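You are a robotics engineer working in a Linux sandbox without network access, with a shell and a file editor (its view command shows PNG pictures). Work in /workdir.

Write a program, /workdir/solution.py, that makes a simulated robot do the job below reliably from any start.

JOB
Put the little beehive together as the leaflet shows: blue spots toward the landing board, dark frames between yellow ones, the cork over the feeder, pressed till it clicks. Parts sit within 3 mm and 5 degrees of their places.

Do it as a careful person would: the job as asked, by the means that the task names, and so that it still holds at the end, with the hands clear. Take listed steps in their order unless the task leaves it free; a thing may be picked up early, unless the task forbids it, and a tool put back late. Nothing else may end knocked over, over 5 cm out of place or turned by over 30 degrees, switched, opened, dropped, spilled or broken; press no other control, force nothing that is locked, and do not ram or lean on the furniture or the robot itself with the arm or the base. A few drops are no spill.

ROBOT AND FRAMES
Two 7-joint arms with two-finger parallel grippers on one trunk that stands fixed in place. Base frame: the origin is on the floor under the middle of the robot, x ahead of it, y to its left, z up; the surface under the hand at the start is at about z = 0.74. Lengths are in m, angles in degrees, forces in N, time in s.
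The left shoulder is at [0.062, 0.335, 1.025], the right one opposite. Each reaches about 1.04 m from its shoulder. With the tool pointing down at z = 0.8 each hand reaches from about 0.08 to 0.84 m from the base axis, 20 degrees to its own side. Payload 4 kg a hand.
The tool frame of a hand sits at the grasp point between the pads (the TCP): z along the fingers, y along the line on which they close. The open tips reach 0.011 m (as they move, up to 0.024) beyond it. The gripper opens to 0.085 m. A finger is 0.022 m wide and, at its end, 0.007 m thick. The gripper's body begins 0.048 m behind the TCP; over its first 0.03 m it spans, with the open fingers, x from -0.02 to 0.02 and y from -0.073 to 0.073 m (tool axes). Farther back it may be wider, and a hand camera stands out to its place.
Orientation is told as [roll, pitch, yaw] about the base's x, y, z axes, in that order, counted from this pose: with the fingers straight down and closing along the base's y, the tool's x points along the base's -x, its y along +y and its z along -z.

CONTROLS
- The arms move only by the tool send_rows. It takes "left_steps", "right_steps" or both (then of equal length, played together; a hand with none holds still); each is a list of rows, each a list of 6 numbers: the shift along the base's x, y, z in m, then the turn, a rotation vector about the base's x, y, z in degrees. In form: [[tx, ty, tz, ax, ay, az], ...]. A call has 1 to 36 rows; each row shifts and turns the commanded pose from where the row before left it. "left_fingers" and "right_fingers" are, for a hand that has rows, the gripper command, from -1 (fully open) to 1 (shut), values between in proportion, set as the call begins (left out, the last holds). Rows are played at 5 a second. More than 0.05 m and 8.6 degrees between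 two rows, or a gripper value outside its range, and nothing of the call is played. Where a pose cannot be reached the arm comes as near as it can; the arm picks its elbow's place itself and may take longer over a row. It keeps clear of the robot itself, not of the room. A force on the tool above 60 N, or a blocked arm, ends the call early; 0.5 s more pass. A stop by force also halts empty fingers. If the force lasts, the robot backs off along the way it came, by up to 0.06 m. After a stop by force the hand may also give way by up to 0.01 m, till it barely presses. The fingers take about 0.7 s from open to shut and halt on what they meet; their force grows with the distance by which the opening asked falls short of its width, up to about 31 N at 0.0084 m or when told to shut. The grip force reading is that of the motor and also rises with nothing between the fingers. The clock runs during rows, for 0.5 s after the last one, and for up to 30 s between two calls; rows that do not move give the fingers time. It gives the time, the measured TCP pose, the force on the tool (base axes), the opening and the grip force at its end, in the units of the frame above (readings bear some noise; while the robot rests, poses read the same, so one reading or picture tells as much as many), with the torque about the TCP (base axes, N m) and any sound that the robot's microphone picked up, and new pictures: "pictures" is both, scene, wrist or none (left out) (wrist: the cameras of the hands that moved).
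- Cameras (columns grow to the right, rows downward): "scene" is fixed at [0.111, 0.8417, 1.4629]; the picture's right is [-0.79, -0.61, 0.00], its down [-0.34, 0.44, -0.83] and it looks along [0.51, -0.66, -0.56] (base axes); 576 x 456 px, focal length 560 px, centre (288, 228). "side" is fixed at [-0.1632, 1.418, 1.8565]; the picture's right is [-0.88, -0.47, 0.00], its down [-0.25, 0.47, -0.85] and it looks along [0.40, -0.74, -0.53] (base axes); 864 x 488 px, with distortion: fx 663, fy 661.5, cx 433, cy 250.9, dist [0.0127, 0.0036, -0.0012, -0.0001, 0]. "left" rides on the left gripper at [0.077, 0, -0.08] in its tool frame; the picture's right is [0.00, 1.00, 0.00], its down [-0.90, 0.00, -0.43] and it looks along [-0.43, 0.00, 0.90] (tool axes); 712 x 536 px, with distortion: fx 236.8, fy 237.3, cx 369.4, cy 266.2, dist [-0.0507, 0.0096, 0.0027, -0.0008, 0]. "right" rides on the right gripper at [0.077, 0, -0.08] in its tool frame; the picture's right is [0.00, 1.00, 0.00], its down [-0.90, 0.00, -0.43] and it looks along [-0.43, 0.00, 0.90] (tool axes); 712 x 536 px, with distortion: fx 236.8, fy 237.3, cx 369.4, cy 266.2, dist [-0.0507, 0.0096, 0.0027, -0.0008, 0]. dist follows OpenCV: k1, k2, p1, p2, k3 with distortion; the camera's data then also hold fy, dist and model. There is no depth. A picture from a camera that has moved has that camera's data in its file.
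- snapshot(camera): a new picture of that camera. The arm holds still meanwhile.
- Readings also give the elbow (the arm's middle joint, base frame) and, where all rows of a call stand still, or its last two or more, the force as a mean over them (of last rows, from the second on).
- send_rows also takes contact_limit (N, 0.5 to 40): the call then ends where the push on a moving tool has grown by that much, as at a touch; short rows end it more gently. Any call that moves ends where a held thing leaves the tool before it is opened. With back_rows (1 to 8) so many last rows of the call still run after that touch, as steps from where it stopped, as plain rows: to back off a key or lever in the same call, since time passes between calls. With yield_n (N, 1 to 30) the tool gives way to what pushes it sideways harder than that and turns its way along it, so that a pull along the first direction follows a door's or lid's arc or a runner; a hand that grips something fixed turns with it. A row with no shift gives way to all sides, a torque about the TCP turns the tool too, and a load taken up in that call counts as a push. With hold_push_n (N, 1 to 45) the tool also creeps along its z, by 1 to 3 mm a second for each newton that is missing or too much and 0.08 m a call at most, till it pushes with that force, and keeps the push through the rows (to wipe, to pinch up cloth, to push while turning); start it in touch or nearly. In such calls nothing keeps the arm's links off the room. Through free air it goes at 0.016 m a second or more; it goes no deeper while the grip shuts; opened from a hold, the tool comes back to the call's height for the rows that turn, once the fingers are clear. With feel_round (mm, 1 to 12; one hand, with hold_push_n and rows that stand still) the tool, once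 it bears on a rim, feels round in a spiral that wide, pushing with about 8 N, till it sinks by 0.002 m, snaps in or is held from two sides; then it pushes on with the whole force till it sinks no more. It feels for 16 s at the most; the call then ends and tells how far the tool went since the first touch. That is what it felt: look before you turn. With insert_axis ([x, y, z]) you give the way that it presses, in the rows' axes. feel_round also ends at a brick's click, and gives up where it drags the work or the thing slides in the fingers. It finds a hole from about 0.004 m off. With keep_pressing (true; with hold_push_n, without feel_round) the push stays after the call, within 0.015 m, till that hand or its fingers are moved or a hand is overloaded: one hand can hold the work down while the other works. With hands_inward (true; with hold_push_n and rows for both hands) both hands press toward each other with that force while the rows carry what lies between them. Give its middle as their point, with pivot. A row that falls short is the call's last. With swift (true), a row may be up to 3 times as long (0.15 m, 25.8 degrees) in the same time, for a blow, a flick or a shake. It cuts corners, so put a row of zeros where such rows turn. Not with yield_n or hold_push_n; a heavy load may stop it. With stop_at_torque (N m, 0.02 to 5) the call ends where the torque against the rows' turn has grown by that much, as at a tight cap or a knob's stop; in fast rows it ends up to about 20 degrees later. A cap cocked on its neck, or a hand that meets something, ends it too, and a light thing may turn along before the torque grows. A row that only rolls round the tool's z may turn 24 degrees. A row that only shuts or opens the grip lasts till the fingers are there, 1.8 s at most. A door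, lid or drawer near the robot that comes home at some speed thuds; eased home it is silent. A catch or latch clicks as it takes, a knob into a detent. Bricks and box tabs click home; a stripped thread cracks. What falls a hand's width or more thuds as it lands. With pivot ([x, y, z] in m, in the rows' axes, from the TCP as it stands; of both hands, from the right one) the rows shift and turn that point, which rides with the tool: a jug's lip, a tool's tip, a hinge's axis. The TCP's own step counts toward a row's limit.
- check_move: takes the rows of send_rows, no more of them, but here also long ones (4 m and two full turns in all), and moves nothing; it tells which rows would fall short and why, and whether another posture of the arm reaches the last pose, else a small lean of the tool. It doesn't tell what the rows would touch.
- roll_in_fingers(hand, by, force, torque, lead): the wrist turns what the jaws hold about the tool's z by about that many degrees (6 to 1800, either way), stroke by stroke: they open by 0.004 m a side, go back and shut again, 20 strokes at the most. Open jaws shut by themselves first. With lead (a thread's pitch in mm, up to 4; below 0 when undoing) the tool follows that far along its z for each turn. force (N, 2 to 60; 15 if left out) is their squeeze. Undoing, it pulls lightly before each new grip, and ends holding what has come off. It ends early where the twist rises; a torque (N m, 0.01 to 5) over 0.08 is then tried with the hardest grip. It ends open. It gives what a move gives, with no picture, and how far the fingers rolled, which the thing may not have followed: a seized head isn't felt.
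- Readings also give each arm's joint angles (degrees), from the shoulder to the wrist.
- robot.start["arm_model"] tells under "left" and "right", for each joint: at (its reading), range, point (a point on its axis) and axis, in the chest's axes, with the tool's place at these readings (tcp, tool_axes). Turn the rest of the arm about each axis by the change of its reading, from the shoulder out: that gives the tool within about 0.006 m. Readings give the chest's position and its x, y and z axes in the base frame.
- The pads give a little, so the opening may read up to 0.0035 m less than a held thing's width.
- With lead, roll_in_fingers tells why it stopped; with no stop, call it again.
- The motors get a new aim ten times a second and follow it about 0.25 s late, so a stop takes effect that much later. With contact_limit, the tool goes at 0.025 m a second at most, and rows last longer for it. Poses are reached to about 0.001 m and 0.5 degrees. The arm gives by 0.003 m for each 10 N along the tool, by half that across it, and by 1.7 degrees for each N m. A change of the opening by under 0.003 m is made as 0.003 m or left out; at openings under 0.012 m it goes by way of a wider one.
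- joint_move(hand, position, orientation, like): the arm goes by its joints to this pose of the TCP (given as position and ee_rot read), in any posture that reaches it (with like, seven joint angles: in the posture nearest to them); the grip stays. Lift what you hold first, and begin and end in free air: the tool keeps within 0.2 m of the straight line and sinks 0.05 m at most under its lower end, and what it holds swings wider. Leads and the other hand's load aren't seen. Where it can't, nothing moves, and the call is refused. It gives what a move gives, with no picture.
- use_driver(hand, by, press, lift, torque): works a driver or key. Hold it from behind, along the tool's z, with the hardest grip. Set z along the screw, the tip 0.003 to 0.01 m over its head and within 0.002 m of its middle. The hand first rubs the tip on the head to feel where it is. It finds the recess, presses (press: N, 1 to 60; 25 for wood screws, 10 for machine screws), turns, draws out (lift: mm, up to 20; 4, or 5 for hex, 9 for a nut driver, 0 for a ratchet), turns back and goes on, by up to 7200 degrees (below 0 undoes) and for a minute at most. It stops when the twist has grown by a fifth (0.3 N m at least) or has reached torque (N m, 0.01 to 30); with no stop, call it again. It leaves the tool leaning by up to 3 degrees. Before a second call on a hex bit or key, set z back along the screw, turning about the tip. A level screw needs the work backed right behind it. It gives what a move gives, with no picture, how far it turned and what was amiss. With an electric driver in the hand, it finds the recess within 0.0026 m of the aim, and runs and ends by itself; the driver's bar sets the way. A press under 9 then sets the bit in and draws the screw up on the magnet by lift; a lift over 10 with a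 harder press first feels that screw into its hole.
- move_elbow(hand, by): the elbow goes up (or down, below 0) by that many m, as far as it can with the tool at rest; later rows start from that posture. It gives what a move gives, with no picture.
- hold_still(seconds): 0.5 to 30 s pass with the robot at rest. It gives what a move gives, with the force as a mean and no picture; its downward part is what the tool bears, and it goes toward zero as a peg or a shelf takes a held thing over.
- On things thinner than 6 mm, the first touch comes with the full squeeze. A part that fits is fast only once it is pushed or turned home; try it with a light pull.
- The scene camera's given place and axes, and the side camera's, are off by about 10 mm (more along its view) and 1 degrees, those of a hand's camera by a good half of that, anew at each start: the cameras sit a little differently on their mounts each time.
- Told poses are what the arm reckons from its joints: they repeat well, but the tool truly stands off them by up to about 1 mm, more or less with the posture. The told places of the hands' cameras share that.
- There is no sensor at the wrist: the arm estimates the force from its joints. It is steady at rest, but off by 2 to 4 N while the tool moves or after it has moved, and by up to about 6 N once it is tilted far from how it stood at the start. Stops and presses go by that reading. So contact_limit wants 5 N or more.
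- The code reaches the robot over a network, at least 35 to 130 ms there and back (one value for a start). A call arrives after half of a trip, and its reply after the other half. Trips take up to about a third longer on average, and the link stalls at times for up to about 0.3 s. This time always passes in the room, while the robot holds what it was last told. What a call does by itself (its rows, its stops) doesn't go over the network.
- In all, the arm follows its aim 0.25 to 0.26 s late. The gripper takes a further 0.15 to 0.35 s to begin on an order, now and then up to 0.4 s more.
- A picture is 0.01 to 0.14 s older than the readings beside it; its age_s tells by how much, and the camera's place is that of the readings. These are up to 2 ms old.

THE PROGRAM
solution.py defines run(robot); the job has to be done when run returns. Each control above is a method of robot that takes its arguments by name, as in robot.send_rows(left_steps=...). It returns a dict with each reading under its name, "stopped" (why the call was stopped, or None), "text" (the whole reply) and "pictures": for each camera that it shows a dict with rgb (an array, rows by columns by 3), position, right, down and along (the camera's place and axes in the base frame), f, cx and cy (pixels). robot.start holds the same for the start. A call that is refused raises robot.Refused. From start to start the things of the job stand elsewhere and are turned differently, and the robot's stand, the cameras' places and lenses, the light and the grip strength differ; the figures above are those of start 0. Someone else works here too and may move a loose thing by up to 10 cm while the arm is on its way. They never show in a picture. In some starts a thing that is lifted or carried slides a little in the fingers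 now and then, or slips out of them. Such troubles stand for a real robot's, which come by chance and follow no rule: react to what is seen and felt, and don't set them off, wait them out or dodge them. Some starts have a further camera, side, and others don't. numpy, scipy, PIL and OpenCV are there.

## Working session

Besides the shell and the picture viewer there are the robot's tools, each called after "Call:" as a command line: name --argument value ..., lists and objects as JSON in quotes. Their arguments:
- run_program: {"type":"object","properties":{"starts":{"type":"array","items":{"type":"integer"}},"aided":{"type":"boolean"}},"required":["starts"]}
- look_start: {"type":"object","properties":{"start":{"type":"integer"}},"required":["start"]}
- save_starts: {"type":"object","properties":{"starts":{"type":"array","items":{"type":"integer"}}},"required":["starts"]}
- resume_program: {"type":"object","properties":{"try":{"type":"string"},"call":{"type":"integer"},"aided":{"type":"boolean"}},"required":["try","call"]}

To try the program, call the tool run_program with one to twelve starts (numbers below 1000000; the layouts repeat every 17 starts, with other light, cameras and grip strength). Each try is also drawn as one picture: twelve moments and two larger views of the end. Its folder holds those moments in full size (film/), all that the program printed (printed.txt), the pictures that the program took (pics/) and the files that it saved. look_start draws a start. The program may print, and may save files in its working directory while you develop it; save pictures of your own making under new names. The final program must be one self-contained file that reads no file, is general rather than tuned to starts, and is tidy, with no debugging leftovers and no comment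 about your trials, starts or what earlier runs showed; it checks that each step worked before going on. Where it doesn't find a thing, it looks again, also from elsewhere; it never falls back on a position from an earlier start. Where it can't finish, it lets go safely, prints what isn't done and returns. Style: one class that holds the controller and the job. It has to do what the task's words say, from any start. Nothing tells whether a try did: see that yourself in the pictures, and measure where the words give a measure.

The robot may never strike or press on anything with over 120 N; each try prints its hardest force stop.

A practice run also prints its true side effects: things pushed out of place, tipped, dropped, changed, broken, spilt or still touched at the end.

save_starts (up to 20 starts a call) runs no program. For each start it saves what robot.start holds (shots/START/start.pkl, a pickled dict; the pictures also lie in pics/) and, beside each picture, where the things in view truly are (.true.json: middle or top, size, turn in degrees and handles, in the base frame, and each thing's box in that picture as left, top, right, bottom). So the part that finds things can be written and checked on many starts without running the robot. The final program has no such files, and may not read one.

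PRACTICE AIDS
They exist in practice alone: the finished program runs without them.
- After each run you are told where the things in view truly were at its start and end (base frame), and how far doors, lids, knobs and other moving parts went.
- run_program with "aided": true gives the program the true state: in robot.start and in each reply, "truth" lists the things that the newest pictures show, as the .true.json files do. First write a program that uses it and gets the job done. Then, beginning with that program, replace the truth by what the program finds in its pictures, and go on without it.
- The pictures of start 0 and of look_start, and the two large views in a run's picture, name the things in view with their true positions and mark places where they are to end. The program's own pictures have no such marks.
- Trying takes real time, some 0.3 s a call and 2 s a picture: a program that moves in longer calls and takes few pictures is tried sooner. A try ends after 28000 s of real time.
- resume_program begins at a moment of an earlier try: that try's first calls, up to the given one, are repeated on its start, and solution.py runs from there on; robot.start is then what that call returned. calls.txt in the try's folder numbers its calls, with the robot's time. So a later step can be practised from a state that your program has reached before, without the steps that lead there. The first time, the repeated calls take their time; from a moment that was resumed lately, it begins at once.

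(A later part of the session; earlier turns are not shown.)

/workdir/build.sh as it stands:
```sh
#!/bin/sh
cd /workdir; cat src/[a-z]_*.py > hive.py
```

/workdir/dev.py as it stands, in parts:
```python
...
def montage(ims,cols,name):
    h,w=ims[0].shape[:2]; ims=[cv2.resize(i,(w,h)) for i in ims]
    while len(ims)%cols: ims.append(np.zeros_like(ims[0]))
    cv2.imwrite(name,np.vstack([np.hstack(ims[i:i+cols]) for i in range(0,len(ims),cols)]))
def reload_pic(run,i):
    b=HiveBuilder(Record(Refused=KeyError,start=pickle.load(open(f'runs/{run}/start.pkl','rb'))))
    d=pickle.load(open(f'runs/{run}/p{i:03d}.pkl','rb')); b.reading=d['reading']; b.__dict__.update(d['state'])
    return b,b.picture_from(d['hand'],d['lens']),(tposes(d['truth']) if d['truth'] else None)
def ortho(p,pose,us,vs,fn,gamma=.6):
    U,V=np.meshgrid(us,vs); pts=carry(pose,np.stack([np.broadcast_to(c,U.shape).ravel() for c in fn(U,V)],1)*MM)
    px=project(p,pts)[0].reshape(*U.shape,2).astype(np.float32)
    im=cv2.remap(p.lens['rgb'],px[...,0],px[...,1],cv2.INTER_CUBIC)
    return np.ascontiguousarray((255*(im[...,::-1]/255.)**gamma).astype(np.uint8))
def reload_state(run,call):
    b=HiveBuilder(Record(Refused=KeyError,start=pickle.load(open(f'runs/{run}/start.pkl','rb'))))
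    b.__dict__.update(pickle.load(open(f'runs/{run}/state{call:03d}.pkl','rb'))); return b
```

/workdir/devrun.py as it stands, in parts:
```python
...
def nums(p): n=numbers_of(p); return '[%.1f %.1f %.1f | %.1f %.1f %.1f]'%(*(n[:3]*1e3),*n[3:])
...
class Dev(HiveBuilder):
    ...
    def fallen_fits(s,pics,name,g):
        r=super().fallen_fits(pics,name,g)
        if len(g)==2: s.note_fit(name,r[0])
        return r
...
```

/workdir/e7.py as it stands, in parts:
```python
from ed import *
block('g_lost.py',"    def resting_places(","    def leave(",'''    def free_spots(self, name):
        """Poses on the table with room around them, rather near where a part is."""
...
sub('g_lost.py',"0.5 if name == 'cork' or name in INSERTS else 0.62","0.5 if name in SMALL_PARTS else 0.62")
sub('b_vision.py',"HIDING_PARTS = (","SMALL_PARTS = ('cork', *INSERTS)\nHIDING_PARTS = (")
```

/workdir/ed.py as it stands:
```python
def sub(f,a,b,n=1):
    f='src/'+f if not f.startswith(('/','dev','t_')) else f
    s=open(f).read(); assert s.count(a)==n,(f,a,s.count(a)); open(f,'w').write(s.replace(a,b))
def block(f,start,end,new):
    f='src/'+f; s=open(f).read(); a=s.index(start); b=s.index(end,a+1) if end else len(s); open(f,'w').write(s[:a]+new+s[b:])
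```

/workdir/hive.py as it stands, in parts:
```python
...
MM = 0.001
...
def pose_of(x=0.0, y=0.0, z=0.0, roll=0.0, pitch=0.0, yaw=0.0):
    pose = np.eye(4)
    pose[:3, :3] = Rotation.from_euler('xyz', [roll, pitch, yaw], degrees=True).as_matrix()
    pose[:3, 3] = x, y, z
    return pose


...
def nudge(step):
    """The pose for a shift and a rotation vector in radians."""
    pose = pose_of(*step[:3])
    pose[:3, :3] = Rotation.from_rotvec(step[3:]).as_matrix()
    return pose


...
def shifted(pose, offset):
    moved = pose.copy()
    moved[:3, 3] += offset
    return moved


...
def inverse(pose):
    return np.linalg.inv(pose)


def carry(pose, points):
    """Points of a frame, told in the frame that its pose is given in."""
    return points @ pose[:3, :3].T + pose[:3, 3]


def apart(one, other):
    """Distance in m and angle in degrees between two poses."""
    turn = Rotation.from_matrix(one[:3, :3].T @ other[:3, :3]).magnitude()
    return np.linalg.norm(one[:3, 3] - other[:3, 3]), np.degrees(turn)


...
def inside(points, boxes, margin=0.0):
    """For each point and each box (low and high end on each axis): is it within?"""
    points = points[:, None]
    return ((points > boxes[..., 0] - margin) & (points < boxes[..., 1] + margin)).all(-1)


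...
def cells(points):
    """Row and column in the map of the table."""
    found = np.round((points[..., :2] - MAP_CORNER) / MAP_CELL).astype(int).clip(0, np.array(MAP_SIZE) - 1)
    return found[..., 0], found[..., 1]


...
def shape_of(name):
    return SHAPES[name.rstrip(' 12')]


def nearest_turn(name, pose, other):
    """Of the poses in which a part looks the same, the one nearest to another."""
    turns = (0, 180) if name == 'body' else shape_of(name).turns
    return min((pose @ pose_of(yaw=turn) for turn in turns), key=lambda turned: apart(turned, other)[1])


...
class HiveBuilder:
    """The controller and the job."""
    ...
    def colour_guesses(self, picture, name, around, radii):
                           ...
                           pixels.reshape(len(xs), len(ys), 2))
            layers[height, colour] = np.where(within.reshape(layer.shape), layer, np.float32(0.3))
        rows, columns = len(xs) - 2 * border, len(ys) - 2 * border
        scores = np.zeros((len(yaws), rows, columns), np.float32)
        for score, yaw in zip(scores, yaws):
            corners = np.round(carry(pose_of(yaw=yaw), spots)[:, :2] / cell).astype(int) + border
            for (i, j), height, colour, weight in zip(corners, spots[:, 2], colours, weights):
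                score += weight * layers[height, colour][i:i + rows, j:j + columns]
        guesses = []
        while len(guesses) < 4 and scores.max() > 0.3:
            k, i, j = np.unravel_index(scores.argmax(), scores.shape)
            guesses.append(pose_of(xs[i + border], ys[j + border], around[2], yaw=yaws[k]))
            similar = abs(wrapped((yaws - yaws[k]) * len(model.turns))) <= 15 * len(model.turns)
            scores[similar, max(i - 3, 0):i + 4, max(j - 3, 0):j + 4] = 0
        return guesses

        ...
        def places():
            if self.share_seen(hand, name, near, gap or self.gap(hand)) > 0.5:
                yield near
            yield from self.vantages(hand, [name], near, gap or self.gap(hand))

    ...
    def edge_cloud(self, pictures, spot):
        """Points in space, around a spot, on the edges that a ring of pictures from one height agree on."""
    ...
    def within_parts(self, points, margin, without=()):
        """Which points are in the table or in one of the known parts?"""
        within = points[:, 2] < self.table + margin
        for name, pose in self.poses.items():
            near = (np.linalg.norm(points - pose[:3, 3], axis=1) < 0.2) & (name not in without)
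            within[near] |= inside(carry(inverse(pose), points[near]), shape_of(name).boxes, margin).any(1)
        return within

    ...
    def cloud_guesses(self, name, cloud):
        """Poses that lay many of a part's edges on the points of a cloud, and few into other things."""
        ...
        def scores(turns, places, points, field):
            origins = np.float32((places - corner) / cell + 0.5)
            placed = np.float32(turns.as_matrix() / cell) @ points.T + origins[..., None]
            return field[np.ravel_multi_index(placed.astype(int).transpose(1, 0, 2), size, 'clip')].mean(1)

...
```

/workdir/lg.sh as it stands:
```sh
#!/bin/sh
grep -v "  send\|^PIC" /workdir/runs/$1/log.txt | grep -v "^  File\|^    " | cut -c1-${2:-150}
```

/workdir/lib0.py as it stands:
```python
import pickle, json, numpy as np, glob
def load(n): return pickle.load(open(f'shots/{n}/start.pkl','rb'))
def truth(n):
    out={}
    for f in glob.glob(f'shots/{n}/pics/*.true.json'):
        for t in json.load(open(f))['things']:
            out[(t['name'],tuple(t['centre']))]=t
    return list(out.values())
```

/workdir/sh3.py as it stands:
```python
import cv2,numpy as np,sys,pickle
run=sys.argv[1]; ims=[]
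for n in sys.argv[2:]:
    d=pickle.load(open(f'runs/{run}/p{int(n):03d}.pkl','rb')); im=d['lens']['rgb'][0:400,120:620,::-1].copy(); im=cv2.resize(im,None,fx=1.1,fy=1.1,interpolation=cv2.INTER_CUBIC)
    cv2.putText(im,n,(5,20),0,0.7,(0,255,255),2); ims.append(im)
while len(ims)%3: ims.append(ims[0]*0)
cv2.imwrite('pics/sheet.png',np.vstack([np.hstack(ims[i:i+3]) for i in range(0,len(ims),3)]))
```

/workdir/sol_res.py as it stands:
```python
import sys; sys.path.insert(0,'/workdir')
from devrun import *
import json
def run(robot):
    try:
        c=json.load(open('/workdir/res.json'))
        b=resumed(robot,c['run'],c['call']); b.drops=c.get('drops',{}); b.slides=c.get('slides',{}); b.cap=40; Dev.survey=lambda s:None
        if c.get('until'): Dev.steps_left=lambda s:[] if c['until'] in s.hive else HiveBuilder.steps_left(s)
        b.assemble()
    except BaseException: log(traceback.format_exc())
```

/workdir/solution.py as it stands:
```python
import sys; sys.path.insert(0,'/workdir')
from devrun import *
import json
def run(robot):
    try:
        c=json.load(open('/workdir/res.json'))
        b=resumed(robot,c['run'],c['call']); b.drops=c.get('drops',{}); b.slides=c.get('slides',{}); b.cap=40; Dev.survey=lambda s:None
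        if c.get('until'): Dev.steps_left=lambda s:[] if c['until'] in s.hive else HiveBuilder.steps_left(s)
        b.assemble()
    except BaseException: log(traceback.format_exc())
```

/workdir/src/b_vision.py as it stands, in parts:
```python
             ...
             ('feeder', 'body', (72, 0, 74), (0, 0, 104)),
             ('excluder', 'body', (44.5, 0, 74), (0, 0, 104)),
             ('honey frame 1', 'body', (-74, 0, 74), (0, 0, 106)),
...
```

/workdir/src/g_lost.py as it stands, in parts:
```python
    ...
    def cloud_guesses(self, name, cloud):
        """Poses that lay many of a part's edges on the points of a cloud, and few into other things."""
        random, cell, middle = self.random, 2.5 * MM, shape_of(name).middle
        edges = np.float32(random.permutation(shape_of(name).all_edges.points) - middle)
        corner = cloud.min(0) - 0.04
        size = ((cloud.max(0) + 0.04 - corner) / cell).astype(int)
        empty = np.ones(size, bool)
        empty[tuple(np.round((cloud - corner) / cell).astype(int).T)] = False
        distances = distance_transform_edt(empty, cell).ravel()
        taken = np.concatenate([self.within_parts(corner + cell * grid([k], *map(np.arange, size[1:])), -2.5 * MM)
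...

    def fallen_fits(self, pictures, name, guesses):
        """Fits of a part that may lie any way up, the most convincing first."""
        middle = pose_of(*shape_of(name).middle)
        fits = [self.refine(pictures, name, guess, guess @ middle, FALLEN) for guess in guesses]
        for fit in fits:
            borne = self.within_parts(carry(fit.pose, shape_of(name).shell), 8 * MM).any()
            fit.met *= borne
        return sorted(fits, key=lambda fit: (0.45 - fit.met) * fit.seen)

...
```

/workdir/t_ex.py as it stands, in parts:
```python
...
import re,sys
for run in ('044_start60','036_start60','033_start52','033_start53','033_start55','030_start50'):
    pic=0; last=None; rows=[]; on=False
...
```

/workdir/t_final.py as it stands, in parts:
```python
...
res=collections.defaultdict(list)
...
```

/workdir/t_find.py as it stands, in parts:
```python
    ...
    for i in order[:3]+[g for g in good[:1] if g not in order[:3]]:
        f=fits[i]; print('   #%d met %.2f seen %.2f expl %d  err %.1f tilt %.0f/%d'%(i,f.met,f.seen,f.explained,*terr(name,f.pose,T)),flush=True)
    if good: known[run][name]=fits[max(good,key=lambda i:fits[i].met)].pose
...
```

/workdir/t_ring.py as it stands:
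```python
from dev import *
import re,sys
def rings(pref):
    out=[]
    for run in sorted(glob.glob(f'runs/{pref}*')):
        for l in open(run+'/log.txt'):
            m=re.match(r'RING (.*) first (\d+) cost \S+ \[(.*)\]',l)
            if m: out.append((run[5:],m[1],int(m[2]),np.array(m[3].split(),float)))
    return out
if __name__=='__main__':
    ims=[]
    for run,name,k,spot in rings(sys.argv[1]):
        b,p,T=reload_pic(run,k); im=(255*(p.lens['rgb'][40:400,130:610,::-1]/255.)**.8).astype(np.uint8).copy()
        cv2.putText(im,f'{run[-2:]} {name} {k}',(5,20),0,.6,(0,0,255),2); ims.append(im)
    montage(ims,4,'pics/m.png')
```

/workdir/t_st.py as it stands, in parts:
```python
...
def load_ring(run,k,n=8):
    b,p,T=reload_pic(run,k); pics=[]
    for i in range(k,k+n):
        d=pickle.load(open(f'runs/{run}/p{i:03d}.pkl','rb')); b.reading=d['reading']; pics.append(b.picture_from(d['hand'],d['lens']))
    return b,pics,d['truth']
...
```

View /workdir/v.png

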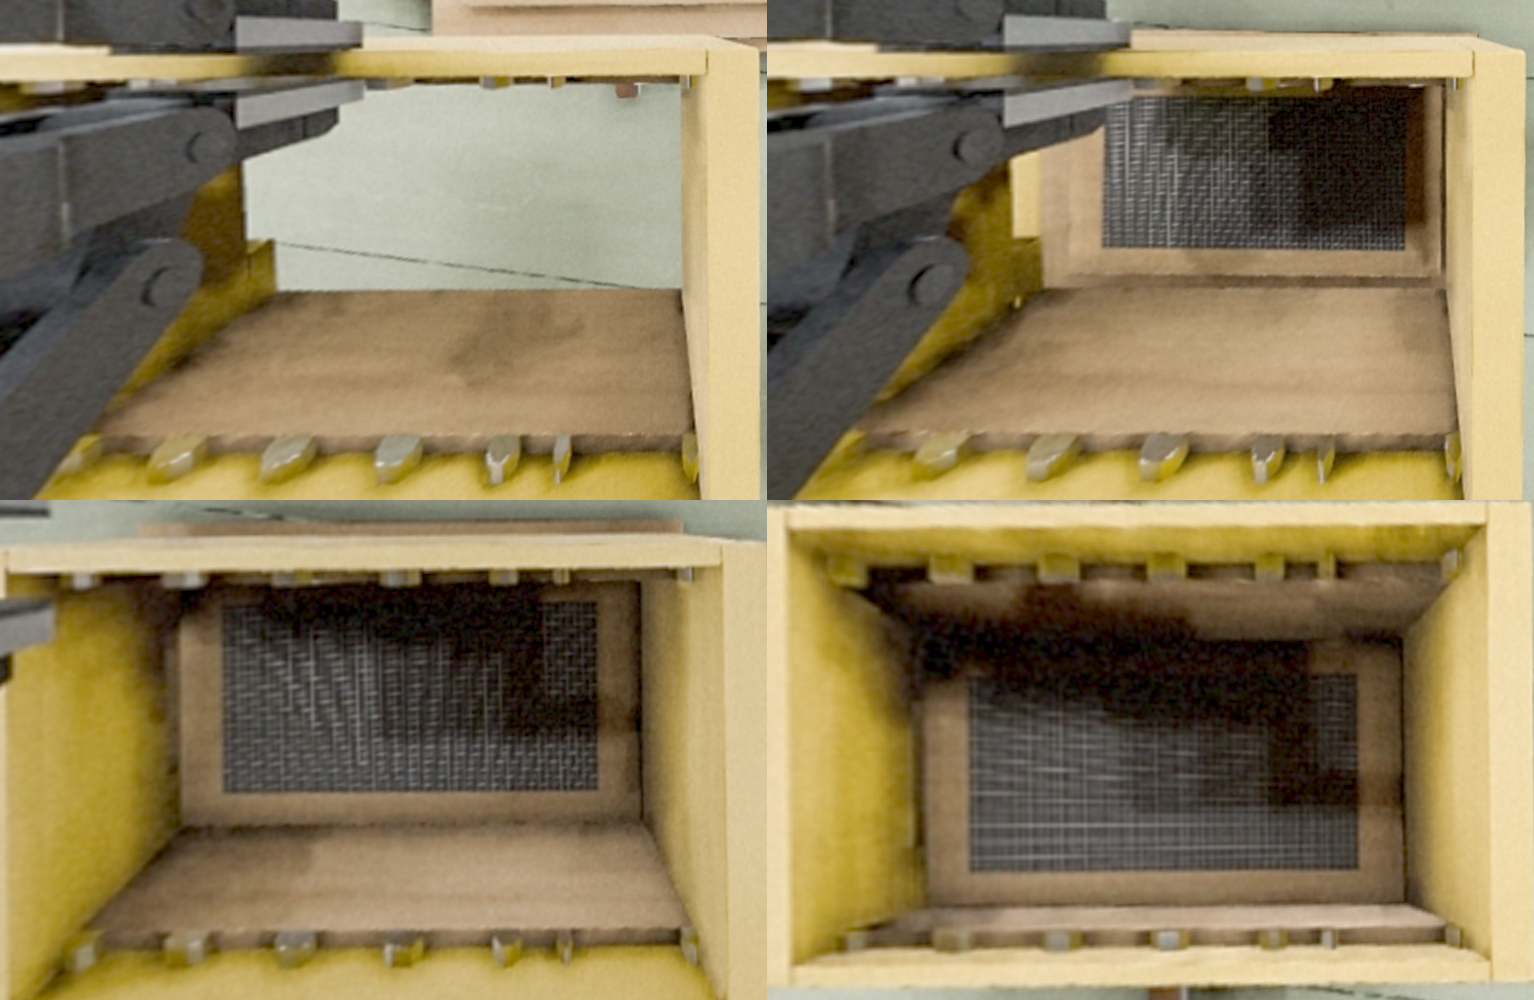

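View /workdir/start0/pics/000_scene.png

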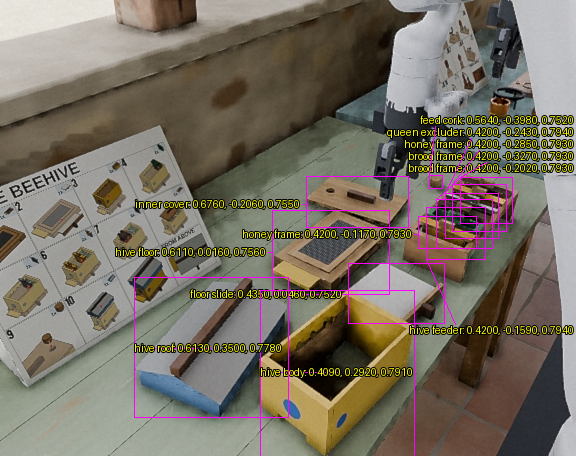

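```bash
cd /workdir && cat >> t_final.py <<'E'
for k in ('excluder','honey frame 2','slide'): print(k,np.sort(np.array(res[k])[:,1 if k=='slide' else 0]).round(1))
E
python t_final.py | tail -4
cat > t_in.py <<'E'
from dev import *
ims=[]
for run,i in (('044_start60',27),('044_start60',28),('044_start60',31),('044_start60',32)):
    b,p,T=reload_pic(run,i)
    if 'body' not in T: continue
    for y in (-55,55):
        im=ortho(p,T['body'],np.arange(-95,95,.125),np.arange(-9,9,.125),lambda U,V:(U,y-V,75))
        for x in range(-90,95,10): cv2.line(im,(int((x+95)*8),0),(int((x+95)*8),14),(0,0,255),1); cv2.putText(im,str(x),(int((x+95)*8)+2,24),0,.4,(0,0,255))
        ims.append(im)
montage(ims,1,'v.png')
E
python t_in.py
```

```text
roof           n 14 mean [-0.4  0.2 -0.  -0.1] sd [0.7 0.8 0.  0.3] max dist 1.4
excluder [0.5 0.5 0.8 1.5 1.5 1.5 1.5 1.5 1.5 1.5 1.5 1.6 1.8 1.9 1.9 2.  2.1 2.2 2.6]
honey frame 2 [-1.  -1.  -1.  -1.  -1.  -1.  -0.9 -0.9 -0.8 -0.8 -0.  -0.  -0.   0.   0.   0.2  0.4  0.5]
slide [-9.1 -2.1 -1.4 -1.4 -1.4 -1.4 -1.1 -1.  -1.  -0.9 -0.8 -0.8 -0.8 -0.7 -0.7 -0.7 -0.5 -0.5 -0.5 -0.4 -0.4 -0.4 -0.3 -0.3 -0.2 -0.1 -0.  -0.  -0.   0.2  0.2  0.3]
```

View /workdir/v.png

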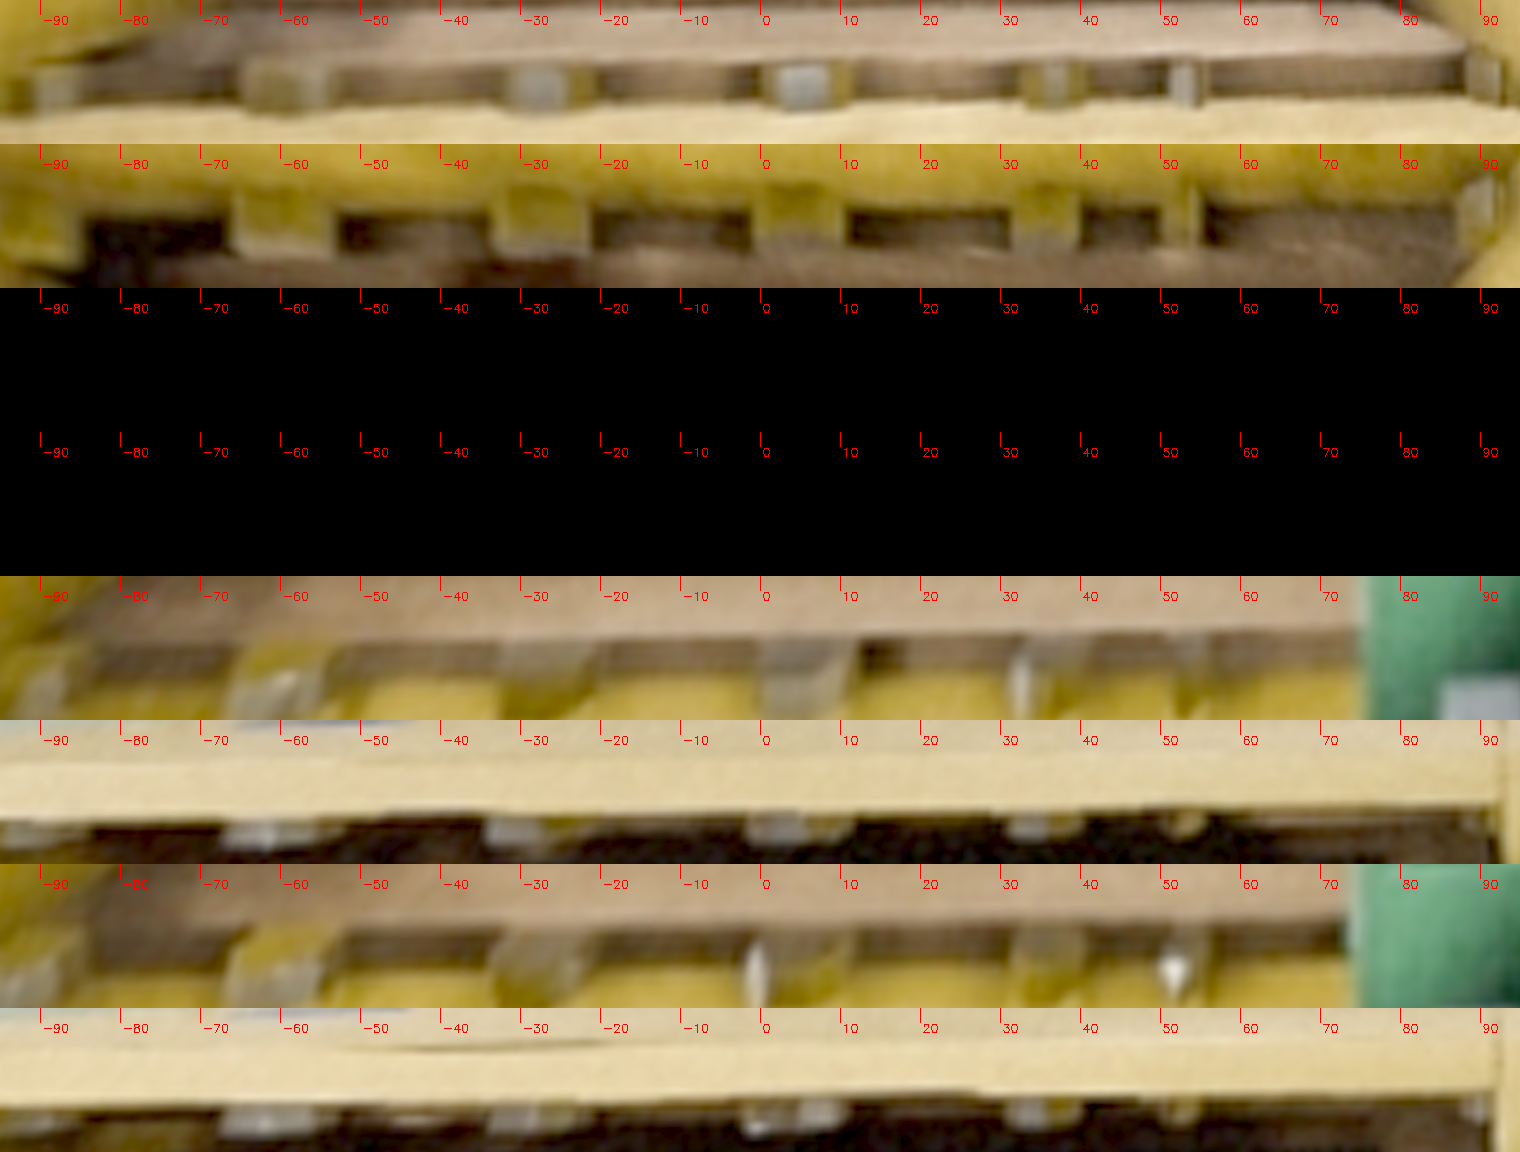

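```bash
cd /workdir && python - <<'E'
from ed import *
sub('b_vision.py',"(44.5, 0, 74)","(46, 0, 74)")
E
./build.sh; ls runs/043_start60/state*; ./lg.sh 043_start60 | cut -c1-140 | head -30; tail -3 runs/043_start60/calls.txt; sed -n '270,276p' runs/043_start60/calls.txt
```

```text
runs/043_start60/state096.pkl
runs/043_start60/state098.pkl
[{'name': 'queen excluder', 'centre': [0.622, 0.16, 0.93], 'size': [0.01, 0.114, 0.088], 'yaw': -82.0, 'tilt': 19, 'foot_top_z': [0.869, 0.9
=== PUT BACK  (call 96)
== put_down [440.0 200.0 805.8 | 0.0 0.0 -15.0]
!!! TROUBLE Trouble('the excluder left the fingers')
=== SETTLE ['excluder']  (call 98)
  RING first 33 [0.4397 0.1999 0.87  ] 1.0949999991166541 0.055 8
  RING first 41 [0.54  0.176 0.87 ] 1.0949999991166541 0.055 8
  RING first 49 [ 0.364  -0.032   0.8378] 1.0627838003742645 0.055 8
Traceback (most recent call last):
KeyboardInterrupt: cap

323 641.6 s snapshot
324 642.8 s send_rows
325 642.9 s snapshot
270 531.8 s send_rows
271 533.3 s send_rows
272 533.4 s snapshot
273 535.0 s hold_still
274 535.1 s snapshot
275 535.2 s snapshot
276 540.3 s send_rows
```

```bash
cd /workdir && cat t_st.py | head -30; python - <<'E'
from dev import *
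d=pickle.load(open('runs/043_start60/p033.pkl','rb'))
print([t for t in d['truth'] if 'excl' in t['name']])
E
python sh3.py 043_start60 33 37 41 45
```

```text
from t_ring import *
import time
def load_ring(run,k,n=8):
    b,p,T=reload_pic(run,k); pics=[]
    for i in range(k,k+n):
        d=pickle.load(open(f'runs/{run}/p{i:03d}.pkl','rb')); b.reading=d['reading']; pics.append(b.picture_from(d['hand'],d['lens']))
    return b,pics,d['truth']
def relief(self,pictures,win=5):
    slopes=np.arange(-160,161)/237
    rays=grid(slopes,slopes,[-1]); size=(len(slopes),)*2
    flats=[]
    for p in pictures:
        points=p.eye[:3,3]+rays
        seen=self.in_view(p,points,{}).reshape(size)
        flat=np.log(sample(p.image,project(p,points)[0].reshape(*size,2))+12)
        flat-=0.7*cv2.GaussianBlur(flat,(0,0),4)
        flats.append((flat,seen))
    clouds=[]
    for k,(p,(flat,seen)) in enumerate(zip(pictures,flats)):
        nearness=np.arange(1/(p.eye[2,3]-self.table+.012),1/.11,.05)
        costs=np.empty((len(nearness),*size),np.float32)
        for cost,near in zip(costs,nearness):
            offs=[]
            for j in (-2,-1,1,2):
                o=(k+j)%len(pictures)
                dx,dy=(p.eye-pictures[o].eye)[:2,3]*237*near
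                M=np.array([[1,0,dy],[0,1,dx]])
                other=cv2.warpAffine(flats[o][0],M,size,flags=cv2.INTER_LINEAR|cv2.WARP_INVERSE_MAP)
                off=np.minimum(cv2.transform(cv2.absdiff(flat,other),np.ones((1,3))/3),.12)
                offs.append(cv2.blur(off,(win,win)))
[{'name': 'queen excluder', 'centre': [0.42, 0.225, 0.795], 'size': [0.01, 0.114, 0.088], 'yaw': -2.0, 'tilt': 84, 'foot_top_z': [0.733, 0.856]}]
```

View /workdir/pics/sheet.png

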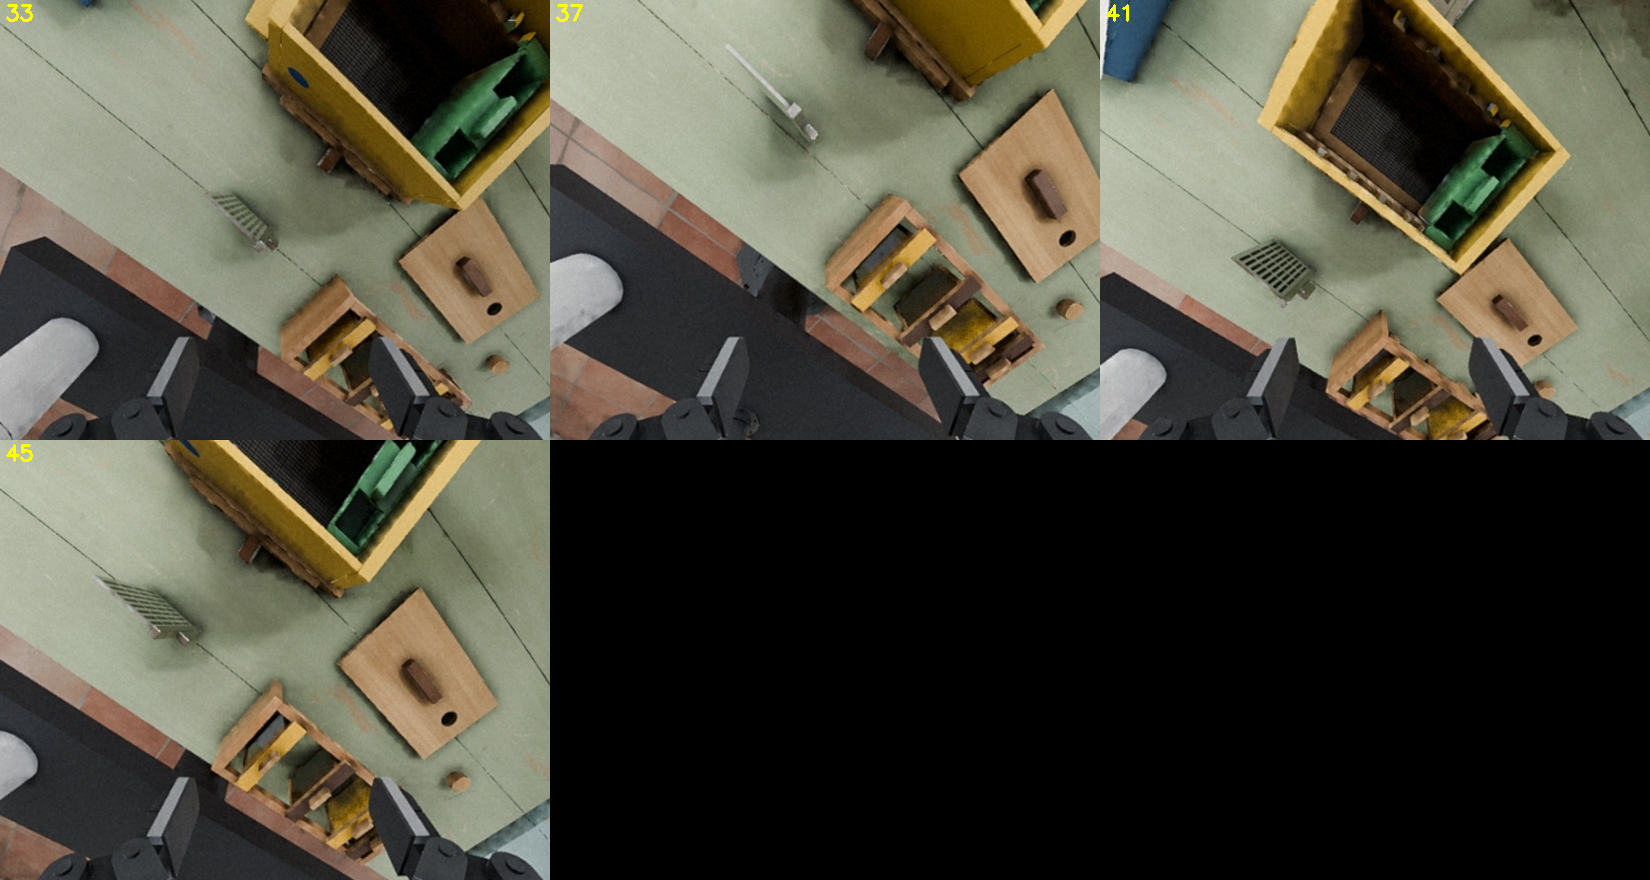

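```bash
cd /workdir && cat > t_edge.py <<'E'
from t_st import load_ring
from dev import *
from devrun import nums
import sys,time
name='excluder'
W=reload_state('043_start60',98)
for k,spot in ((33,(.4397,.1999,.87)),(41,(.54,.176,.87))):
    b,pics,T=load_ring('043_start60',k); b.bare_table=W.bare_table; b.poses.pop(name,None)
    cloud=b.edge_cloud(pics,np.array(spot)); cloud=cloud[~b.within_parts(cloud,4.5*MM)&b.bare_table[cells(cloud)]]
    near=np.linalg.norm(cloud[:,:2]-[.42,.225],axis=1)<.06
    print('ring',k,'cloud',len(cloud),'near',near.sum(),np.percentile(cloud[near],[0,25,50,75,100],axis=0) if near.any() else '')
    cands=[]
    for roll in (84,-84):
        for yaw in (-2,178):
            P=pose_of(roll=roll,yaw=yaw); P=shifted(P,np.array([.42,.225,.795])-carry(P,shape_of(name).middle)); cands.append(P)
    for f in b.fallen_fits(pics[::3],name,cands): print('  true-ish',nums(f.pose),'met %.2f seen %.2f'%(f.met,f.seen))
    g=b.cloud_guesses(name,cloud)
    for f in b.fallen_fits(pics[::3],name,g)[:4]: print('  guess',nums(f.pose),carry(f.pose,shape_of(name).middle),'met %.2f seen %.2f'%(f.met,f.seen))
E
python t_edge.py
```

```text
ring 33 cloud 563 near 99 [[0.4202 0.2003 0.8418]
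 [0.4213 0.205  0.8441]
 [0.4221 0.2083 0.853 ]
 [0.4227 0.2462 0.8545]
 [0.4237 0.2587 0.8562]]
  true-ish [417.5 203.2 796.9 | 84.1 0.4 -2.3] met 0.66 seen 0.64
  true-ish [417.5 203.2 796.9 | -84.1 -0.4 177.7] met 0.66 seen 0.64
  true-ish [420.0 247.0 800.6 | 82.2 -0.7 177.4] met 0.42 seen 0.59
  true-ish [420.0 247.0 800.6 | -82.2 0.7 -2.6] met 0.42 seen 0.59
  guess [538.8 195.2 745.3 | 25.6 86.1 -151.9] [0.5607 0.1961 0.7439] met 0.44 seen 0.49
  guess [539.4 195.2 749.6 | 6.5 -83.6 -4.3] [0.5613 0.196  0.7472] met 0.41 seen 0.49
  guess [551.0 253.2 746.5 | 77.8 -83.8 -152.1] [0.5569 0.232  0.746 ] met 0.36 seen 0.34
  guess [532.8 195.4 751.0 | 122.3 -84.6 -122.2] [0.5548 0.1954 0.7521] met 0.33 seen 0.52
ring 41 cloud 2842 near 2737 [[0.4151 0.1799 0.7469]
 [0.4194 0.2217 0.7886]
 [0.4202 0.238  0.8121]
 [0.421  0.2559 0.8279]
 [0.4358 0.2737 0.8561]]
  true-ish [417.8 203.1 796.6 | 84.5 0.4 -1.8] met 0.66 seen 0.70
  true-ish [417.8 203.1 796.6 | -84.5 -0.4 178.2] met 0.66 seen 0.70
  true-ish [420.6 246.7 797.6 | 84.4 -0.1 177.0] met 0.45 seen 0.66
  true-ish [420.6 246.6 797.6 | -84.4 0.0 -2.9] met 0.45 seen 0.66
  guess [421.9 234.5 802.2 | 82.1 4.2 -4.3] [0.4233 0.2563 0.7992] met 0.46 seen 0.69
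  guess [422.7 240.6 798.5 | -77.8 -0.2 1.3] [0.4232 0.2191 0.7938] met 0.42 seen 0.64
  guess [419.4 209.5 772.1 | 167.6 1.5 -0.1] [0.4199 0.2142 0.7936] met 0.42 seen 0.58
  guess [424.2 238.3 809.4 | -76.2 1.3 0.5] [0.4242 0.2169 0.8042] met 0.41 seen 0.67
```

```bash
cd /workdir && cat > t_edge2.py <<'E'
from t_st import load_ring
from dev import *
from devrun import nums
import sys,time,inspect,textwrap
name='excluder'
src=textwrap.dedent(inspect.getsource(HiveBuilder.cloud_guesses)).replace("    guesses = []\n","    self.dbg=(turns,places,score,field,scores,edges)\n    guesses = []\n")
ns=dict(vars(hive)); exec(src,ns); HiveBuilder.cloud_guesses=ns['cloud_guesses']
W=reload_state('043_start60',98)
P=pose_of(.4178,.2031,.7966,84.5,.4,-1.8)
for k,spot in ((33,(.4397,.1999,.87)),(41,(.54,.176,.87))):
    b,pics,T=load_ring('043_start60',k); b.bare_table=W.bare_table; b.poses.pop(name,None)
    cloud=b.edge_cloud(pics,np.array(spot)); cloud=cloud[~b.within_parts(cloud,4.5*MM)&b.bare_table[cells(cloud)]]
    g=b.cloud_guesses(name,cloud); turns,places,score,field,scores,edges=b.dbg; m=shape_of(name).middle
    poses=[nudge(np.r_[places[k],turns[k].as_rotvec()])@pose_of(*-m) for k in range(len(score))]
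    offs=np.array([apart(P,nearest_turn(name,p,P)) for p in poses]); rank=np.argsort(np.argsort(-score))
    ex=np.array([inside(carry(inverse(p),cloud[::5]),shape_of(name).boxes,2.5*MM).any(1).mean() for p in poses])
    print('top',np.sort(score)[::-1][[0,5,40,200]],'true score',scores(Rotation.from_matrix([P[:3,:3]]),carry(P,m)[None],edges[:250],field), 'true ex',inside(carry(inverse(P),cloud[::5]),shape_of(name).boxes,2.5*MM).any(1).mean(),'top ex',ex[np.argsort(-score)[:6]])
    for j in np.argsort(offs[:,0]/.005+offs[:,1]/8)[:4]: print('  ',offs[j],'score %.2f rank %d ex %.2f'%(score[j],rank[j],ex[j]))
E
python t_edge2.py
```

```text
top [0.1408 0.1377 0.1274 0.1106] true score [0.0317] true ex 0.1592920353982301 top ex [0.3097 0.3274 0.3451 0.3628 0.354  0.3628]
   [  0.0638 102.7998] score 0.06 rank 1292 ex 0.16
   [  0.066  104.4975] score 0.07 rank 1223 ex 0.16
   [ 0.0757 90.0413] score 0.08 rank 865 ex 0.18
   [ 0.082  90.4235] score 0.07 rank 1211 ex 0.09
top [0.3383 0.313  0.2774 0.2609] true score [0.1835] true ex 0.9437609841827768 top ex [0.3989 0.6626 0.3691 0.406  0.4815 0.4798]
   [0.0017 2.178 ] score 0.18 rank 1518 ex 0.94
   [0.0024 2.2329] score 0.16 rank 1583 ex 0.95
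   [0.0032 2.736 ] score 0.18 rank 1517 ex 0.94
   [0.0044 1.9251] score 0.19 rank 1457 ex 0.94
```

```bash
cd /workdir && python - <<'E'
from ed import *
block('g_lost.py','''        guesses = []
        for k in np.argsort(-score):''','    def fallen_fits(','''        poses = [nudge(step) @ pose_of(*-middle) for step in np.c_[places, turns.as_rotvec()]]
        covered = [inside(carry(inverse(pose), cloud[::5]), shape_of(name).boxes, cell).any(1).sum() for pose in poses]
        guesses = []
        for worth, count in ((score, 40), (covered, 48)):
            for k in np.argsort(worth)[::-1]:
                offs = (apart(other, nearest_turn(name, poses[k], other)) for other in guesses)
                if len(guesses) < count and all(distance > 5 * MM or angle > 16 for distance, angle in offs):
                    guesses.append(poses[k])
        return guesses

''')
sub('g_lost.py','"""Poses that lay many of a part\'s edges on the points of a cloud, and few into other things."""','"""Poses that lay many of a part\'s edges on a cloud and few into other things, or that cover much of it."""')
E
./build.sh; awk 'length>120' src/*.py; time python t_edge.py
```

```text
ring 33 cloud 563 near 99 [[0.4202 0.2003 0.8418]
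 [0.4213 0.205  0.8441]
 [0.4221 0.2083 0.853 ]
 [0.4227 0.2462 0.8545]
 [0.4237 0.2587 0.8562]]
  true-ish [417.5 203.2 796.9 | 84.1 0.4 -2.3] met 0.66 seen 0.64
  true-ish [417.5 203.2 796.9 | -84.1 -0.4 177.7] met 0.66 seen 0.64
  true-ish [420.0 247.0 800.6 | 82.2 -0.7 177.4] met 0.42 seen 0.59
  true-ish [420.0 247.0 800.6 | -82.2 0.7 -2.6] met 0.42 seen 0.59
  guess [538.8 195.2 745.3 | 25.6 86.1 -151.9] [0.5607 0.1961 0.7439] met 0.44 seen 0.49
  guess [539.4 195.2 749.6 | 6.5 -83.6 -4.3] [0.5613 0.196  0.7472] met 0.41 seen 0.49
  guess [551.0 253.2 746.5 | 77.8 -83.8 -152.1] [0.5569 0.232  0.746 ] met 0.36 seen 0.34
  guess [532.8 195.4 751.0 | 122.3 -84.6 -122.2] [0.5548 0.1954 0.7521] met 0.33 seen 0.52
ring 41 cloud 2842 near 2737 [[0.4151 0.1799 0.7469]
 [0.4194 0.2217 0.7886]
 [0.4202 0.238  0.8121]
 [0.421  0.2559 0.8279]
 [0.4358 0.2737 0.8561]]
  true-ish [417.8 203.1 796.6 | 84.5 0.4 -1.8] met 0.66 seen 0.70
  true-ish [417.8 203.1 796.6 | -84.5 -0.4 178.2] met 0.66 seen 0.70
  true-ish [420.6 246.7 797.6 | 84.4 -0.1 177.0] met 0.45 seen 0.66
  true-ish [420.6 246.6 797.6 | -84.4 0.0 -2.9] met 0.45 seen 0.66
  guess [417.7 203.1 796.4 | -84.6 -0.4 178.1] [0.4184 0.225  0.7944] met 0.66 seen 0.70
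  guess [421.9 234.5 802.2 | 82.1 4.2 -4.3] [0.4233 0.2563 0.7992] met 0.46 seen 0.69
  guess [422.2 212.7 798.4 | -89.9 -1.4 -179.1] [0.4219 0.2347 0.7983] met 0.43 seen 0.69
  guess [422.7 240.6 798.5 | -77.8 -0.2 1.3] [0.4232 0.2191 0.7938] met 0.42 seen 0.64
real	0m41.019s
user	0m42.053s
sys	0m2.892s
```

```bash
cd /workdir && sed -n '275,281p' runs/043_start60/calls.txt; grep -n "send\|===\|PIC" runs/043_start60/log.txt | head -10 | cut -c1-150; cp sol_res.py solution.py; echo '{"run":"043_start60","call":98,"until":"excluder"}' > res.json
```

```text
275 535.2 s snapshot
276 540.3 s send_rows
277 542.3 s send_rows
278 546.5 s send_rows
279 546.7 s snapshot
280 547.7 s send_rows
281 547.9 s snapshot
1:PIC 31 left [634.5 162.0 987.3 | -0.1 -0.2 -171.9] t 535.0
3:PIC 32 left [634.5 162.0 987.3 | -0.1 -0.2 -171.9] t 535.0
4:=== PUT BACK  (call 96)
6:  send l 25 None  [439.9 199.7 920.6 | -0.2 0.1 -105.0] F [-1.5, -0.4, 0.2] g 0.0 J [27, 21, 11, 106, -5, 54, -89] stopped in row 21 (left hand): th
8:  send l 7 None  [439.9 199.7 971.1 | -0.1 0.1 -105.1] F [-0.5, 0.5, -1.1] g 0.0 J [28, 17, 11, 101, -4, 62, -90]  
9:=== SETTLE ['excluder']  (call 98)
11:  send l 7 0.085  [419.7 182.5 1004.6 | 0.0 0.3 -139.8] F [-0.1, -0.2, 0.5] g 0.0853 J [26, 13, 4, 99, -1, 67, -61]  
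12:PIC 33 left [419.7 182.5 1004.6 | 0.0 0.3 -139.8] t 546.5
13:  send l 2 0.085  [380.6 198.6 1004.0 | 0.0 -0.2 -140.3] F [-0.5, -0.4, 0.2] g 0.0853 J [26, 8, 4, 106, -1, 66, -61]  
14:PIC 34 left [380.6 198.6 1004.0 | 0.0 -0.2 -140.3] t 547.7
```

Call:
resume_program --try "043_start60" --call 277 --aided true

```text
start 60: the program ran to its end; ended at 1031 s after 191 calls; force stops 0; side effects: none; picture: runs/045_start60/film.png
truly, at the start (base frame, m): hive floor middle [0.62, 0.201, 0.756], turned -83.0 degrees; floor slide middle [0.395, 0.185, 0.752], turned -3.0 degrees; hive body middle [0.362, 0.449, 0.791], turned -88.0 degrees; honey frame middle [0.37, 0.033, 0.793], turned -90.0 degrees; brood frame middle [0.37, -0.052, 0.793], turned -90.0 degrees; brood frame middle [0.37, -0.177, 0.793], turned -90.0 degrees; honey frame middle [0.37, -0.135, 0.793], turned -90.0 degrees; queen excluder middle [0.37, -0.093, 0.794], turned -90.0 degrees; hive feeder middle [0.37, -0.009, 0.794], turned -90.0 degrees; inner cover middle [0.562, -0.08, 0.755], turned -94.0 degrees; hive roof middle [0.558, 0.591, 0.778], turned -96.0 degrees; feed cork middle [0.504, -0.262, 0.752], turned 15.0 degrees
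truly, at the end (base frame, m): hive floor middle [0.619, 0.22, 0.756], turned -86.0 degrees; floor slide middle [0.596, 0.199, 0.757], turned -86.0 degrees; hive body middle [0.62, 0.202, 0.818], turned -86.0 degrees; honey frame middle [0.37, 0.033, 0.793], turned -90.0 degrees; brood frame middle [0.37, -0.052, 0.793], turned -90.0 degrees; brood frame middle [0.37, -0.177, 0.793], turned -90.0 degrees; honey frame middle [0.37, -0.135, 0.793], turned -90.0 degrees; queen excluder middle [0.625, 0.156, 0.819], turned -86.0 degrees; hive feeder middle [0.626, 0.13, 0.819], turned -85.0 degrees; inner cover middle [0.562, -0.08, 0.755], turned -94.0 degrees; hive roof middle [0.558, 0.591, 0.778], turned -96.0 degrees; feed cork middle [0.504, -0.262, 0.752], turned 15.0 degrees; copper boiler middle [0.41, -0.84, 0.775], turned -90.0 degrees; copper column middle [0.55, -0.785, 0.765], turned -90.0 degrees
```

```bash
cd /workdir && ./lg.sh 045_start60 | cut -c1-150 | head -50
```

```text
=== SETTLE ['excluder']  (call 98)
  RING first 33 [0.4397 0.1999 0.87  ] 1.0949999991166541 0.055 8
  RING first 41 [0.604 0.04  0.87 ] 1.0949999991166541 0.055 8
  RING first 49 [0.3887 0.1872 0.7508] 0.9084337776141482 0.06 4
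  FOUND excluder met 0.37 s 0.60 [408.6 180.4 743.6 | 30.4 82.7 19.2] tilt 84 true tilt 87 err [-9.9 -7.3 -2.8]
  RING first 53 [ 0.356  -0.024   0.8378] 1.0627838003742645 0.055 8
  RING first 61 [0.54  0.184 0.87 ] 1.0949999991166541 0.055 8
  RING first 69 [0.4034 0.1901 0.7418] 0.9001513388271858 0.06 4
  FOUND excluder met 0.49 s 0.59 [379.8 197.4 732.3 | -166.2 -82.8 149.5] tilt 97 true tilt 87 err [ 3.8 -0.8 -9. ]
  RING first 73 [0.3905 0.1912 0.7406] 0.904591437164923 0.06 4
  FOUND excluder met 0.34 s 0.34 [744.0 287.5 785.0 | -169.2 82.6 -172.5] tilt 97 true tilt 87 err [325.2  96.8  43.8]
  RING first 77 [0.3922 0.1968 0.7526] 0.9168138738070009 0.06 4
  FOUND excluder met 0.34 s 0.58 [406.1 188.0 749.7 | -80.5 -81.7 -100.2] tilt 89 true tilt 87 err [-12.9  -3.7   5.2]
  RING first 81 [ 0.484  -0.04    0.8378] 1.0627838003742645 0.055 8
  RING first 89 [0.385  0.1619 0.7481] 0.9086896939167093 0.06 4
  FOUND excluder met 0.36 s 0.53 [408.5 153.6 753.7 | -26.2 -79.6 -170.7] tilt 81 true tilt 87 err [ -9.3 -32.    6.2]
  RING first 93 [0.404  0.2    0.8158] 1.0407838004934737 0.055 8
  RING first 101 [0.3978 0.1931 0.7499] 0.9050020815890261 0.06 4
  FOUND excluder met 0.68 s 0.62 [377.2 198.8 744.4 | 18.7 -89.5 -35.7] tilt 90 true tilt 87 err [1.3 0.3 0.2]
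=== UPRIGHT excluder  (call 245)
== lift excluder right cost 3.9 w 32 [21.7 0.0 27.8 | 0.0 -60.0 180.0] lean 30
== put_down [370.5 -94.5 815.8 | 0.0 0.0 -89.6]
  look rack False g 0.47 s 0.21 chg [0.0 0.0 0.0 | 0.0 0.0 -0.0] 
  held excluder chg [0.0 -0.0 -0.0 | 0.0 0.0 -0.0] err [0.3 -1.1 2.7 | 0.0 0.2 -0.5]
  LOWER high 0.1
=== INSTALL excluder  (call 261)
  look excluder False g 0.80 s 0.94 chg [0.0 0.0 0.0 | 0.0 0.0 0.0] err [-0.5 1.5 -0.2 | 0.0 0.0 0.4]
  look excluder True g 0.73 s 0.94 chg [0.6 -3.6 0.0 | 0.0 0.0 -0.1] err [0.2 -2.0 -0.2 | 0.0 0.0 0.3]
== lift excluder left cost 0.0 w 8 [0.0 0.0 33.9 | 0.0 0.0 -90.0] lean 0
  look body True g 0.96 s 0.90 chg [1.6 -1.0 0.0 | 0.0 0.0 -0.1] err [0.5 -0.8 0.0 | 0.0 0.0 -0.1]
  held excluder chg [-0.0 0.0 0.0 | -0.0 0.0 0.0] err [0.9 -0.5 -0.1 | 0.1 0.0 0.2]
  LOWER high -0.0
  CHECK excluder True g 0.81 s 0.92 off 0.7 0.6 allowed 3 err [0.9 -1.9 -1.6 | -1.0 0.5 -0.2]
```

```bash
cd /workdir && cat > t_in.py <<'E'
from dev import *
P=pose_of(.3772,.1988,.7444,18.7,-89.5,-35.7)
ims=[]
for i in (101,103,49,70,33,41):
    b,p,T=reload_pic('045_start60',i)
    d=pickle.load(open(f'runs/045_start60/p{i:03d}.pkl','rb')); print(i,[t for t in d['truth'] if 'excl' in t['name']])
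    im=ortho(p,P,np.arange(-70,70,.25),np.arange(-30,80,.25),lambda U,V:(2,U,-V),.9)
    for x in range(-60,70,10): cv2.putText(im,str(x),(int((x+70)*4),12),0,.35,(0,0,255)); cv2.line(im,(int((x+70)*4),0),(int((x+70)*4),20),(0,0,255))
    for x in range(-20,80,10): cv2.putText(im,str(-x),(0,int((x+30)*4)),0,.35,(0,0,255)); cv2.line(im,(0,int((x+30)*4)),(30,int((x+30)*4)),(0,0,255))
    ims.append(im)
montage(ims,3,'v.png')
E
python t_in.py
```

```text
101 [{'name': 'queen excluder', 'centre': [0.397, 0.192, 0.744], 'size': [0.01, 0.114, 0.088], 'yaw': -17.0, 'tilt': 87, 'foot_top_z': [0.737, 0.751]}]
103 [{'name': 'queen excluder', 'centre': [0.397, 0.192, 0.744], 'size': [0.01, 0.114, 0.088], 'yaw': -17.0, 'tilt': 87, 'foot_top_z': [0.737, 0.751]}]
49 [{'name': 'queen excluder', 'centre': [0.397, 0.192, 0.744], 'size': [0.01, 0.114, 0.088], 'yaw': -17.0, 'tilt': 87, 'foot_top_z': [0.737, 0.751]}]
70 [{'name': 'queen excluder', 'centre': [0.397, 0.192, 0.744], 'size': [0.01, 0.114, 0.088], 'yaw': -17.0, 'tilt': 87, 'foot_top_z': [0.737, 0.751]}]
33 [{'name': 'queen excluder', 'centre': [0.397, 0.192, 0.744], 'size': [0.01, 0.114, 0.088], 'yaw': -17.0, 'tilt': 87, 'foot_top_z': [0.737, 0.751]}]
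41 [{'name': 'queen excluder', 'centre': [0.397, 0.192, 0.744], 'size': [0.01, 0.114, 0.088], 'yaw': -17.0, 'tilt': 87, 'foot_top_z': [0.737, 0.751]}]
```

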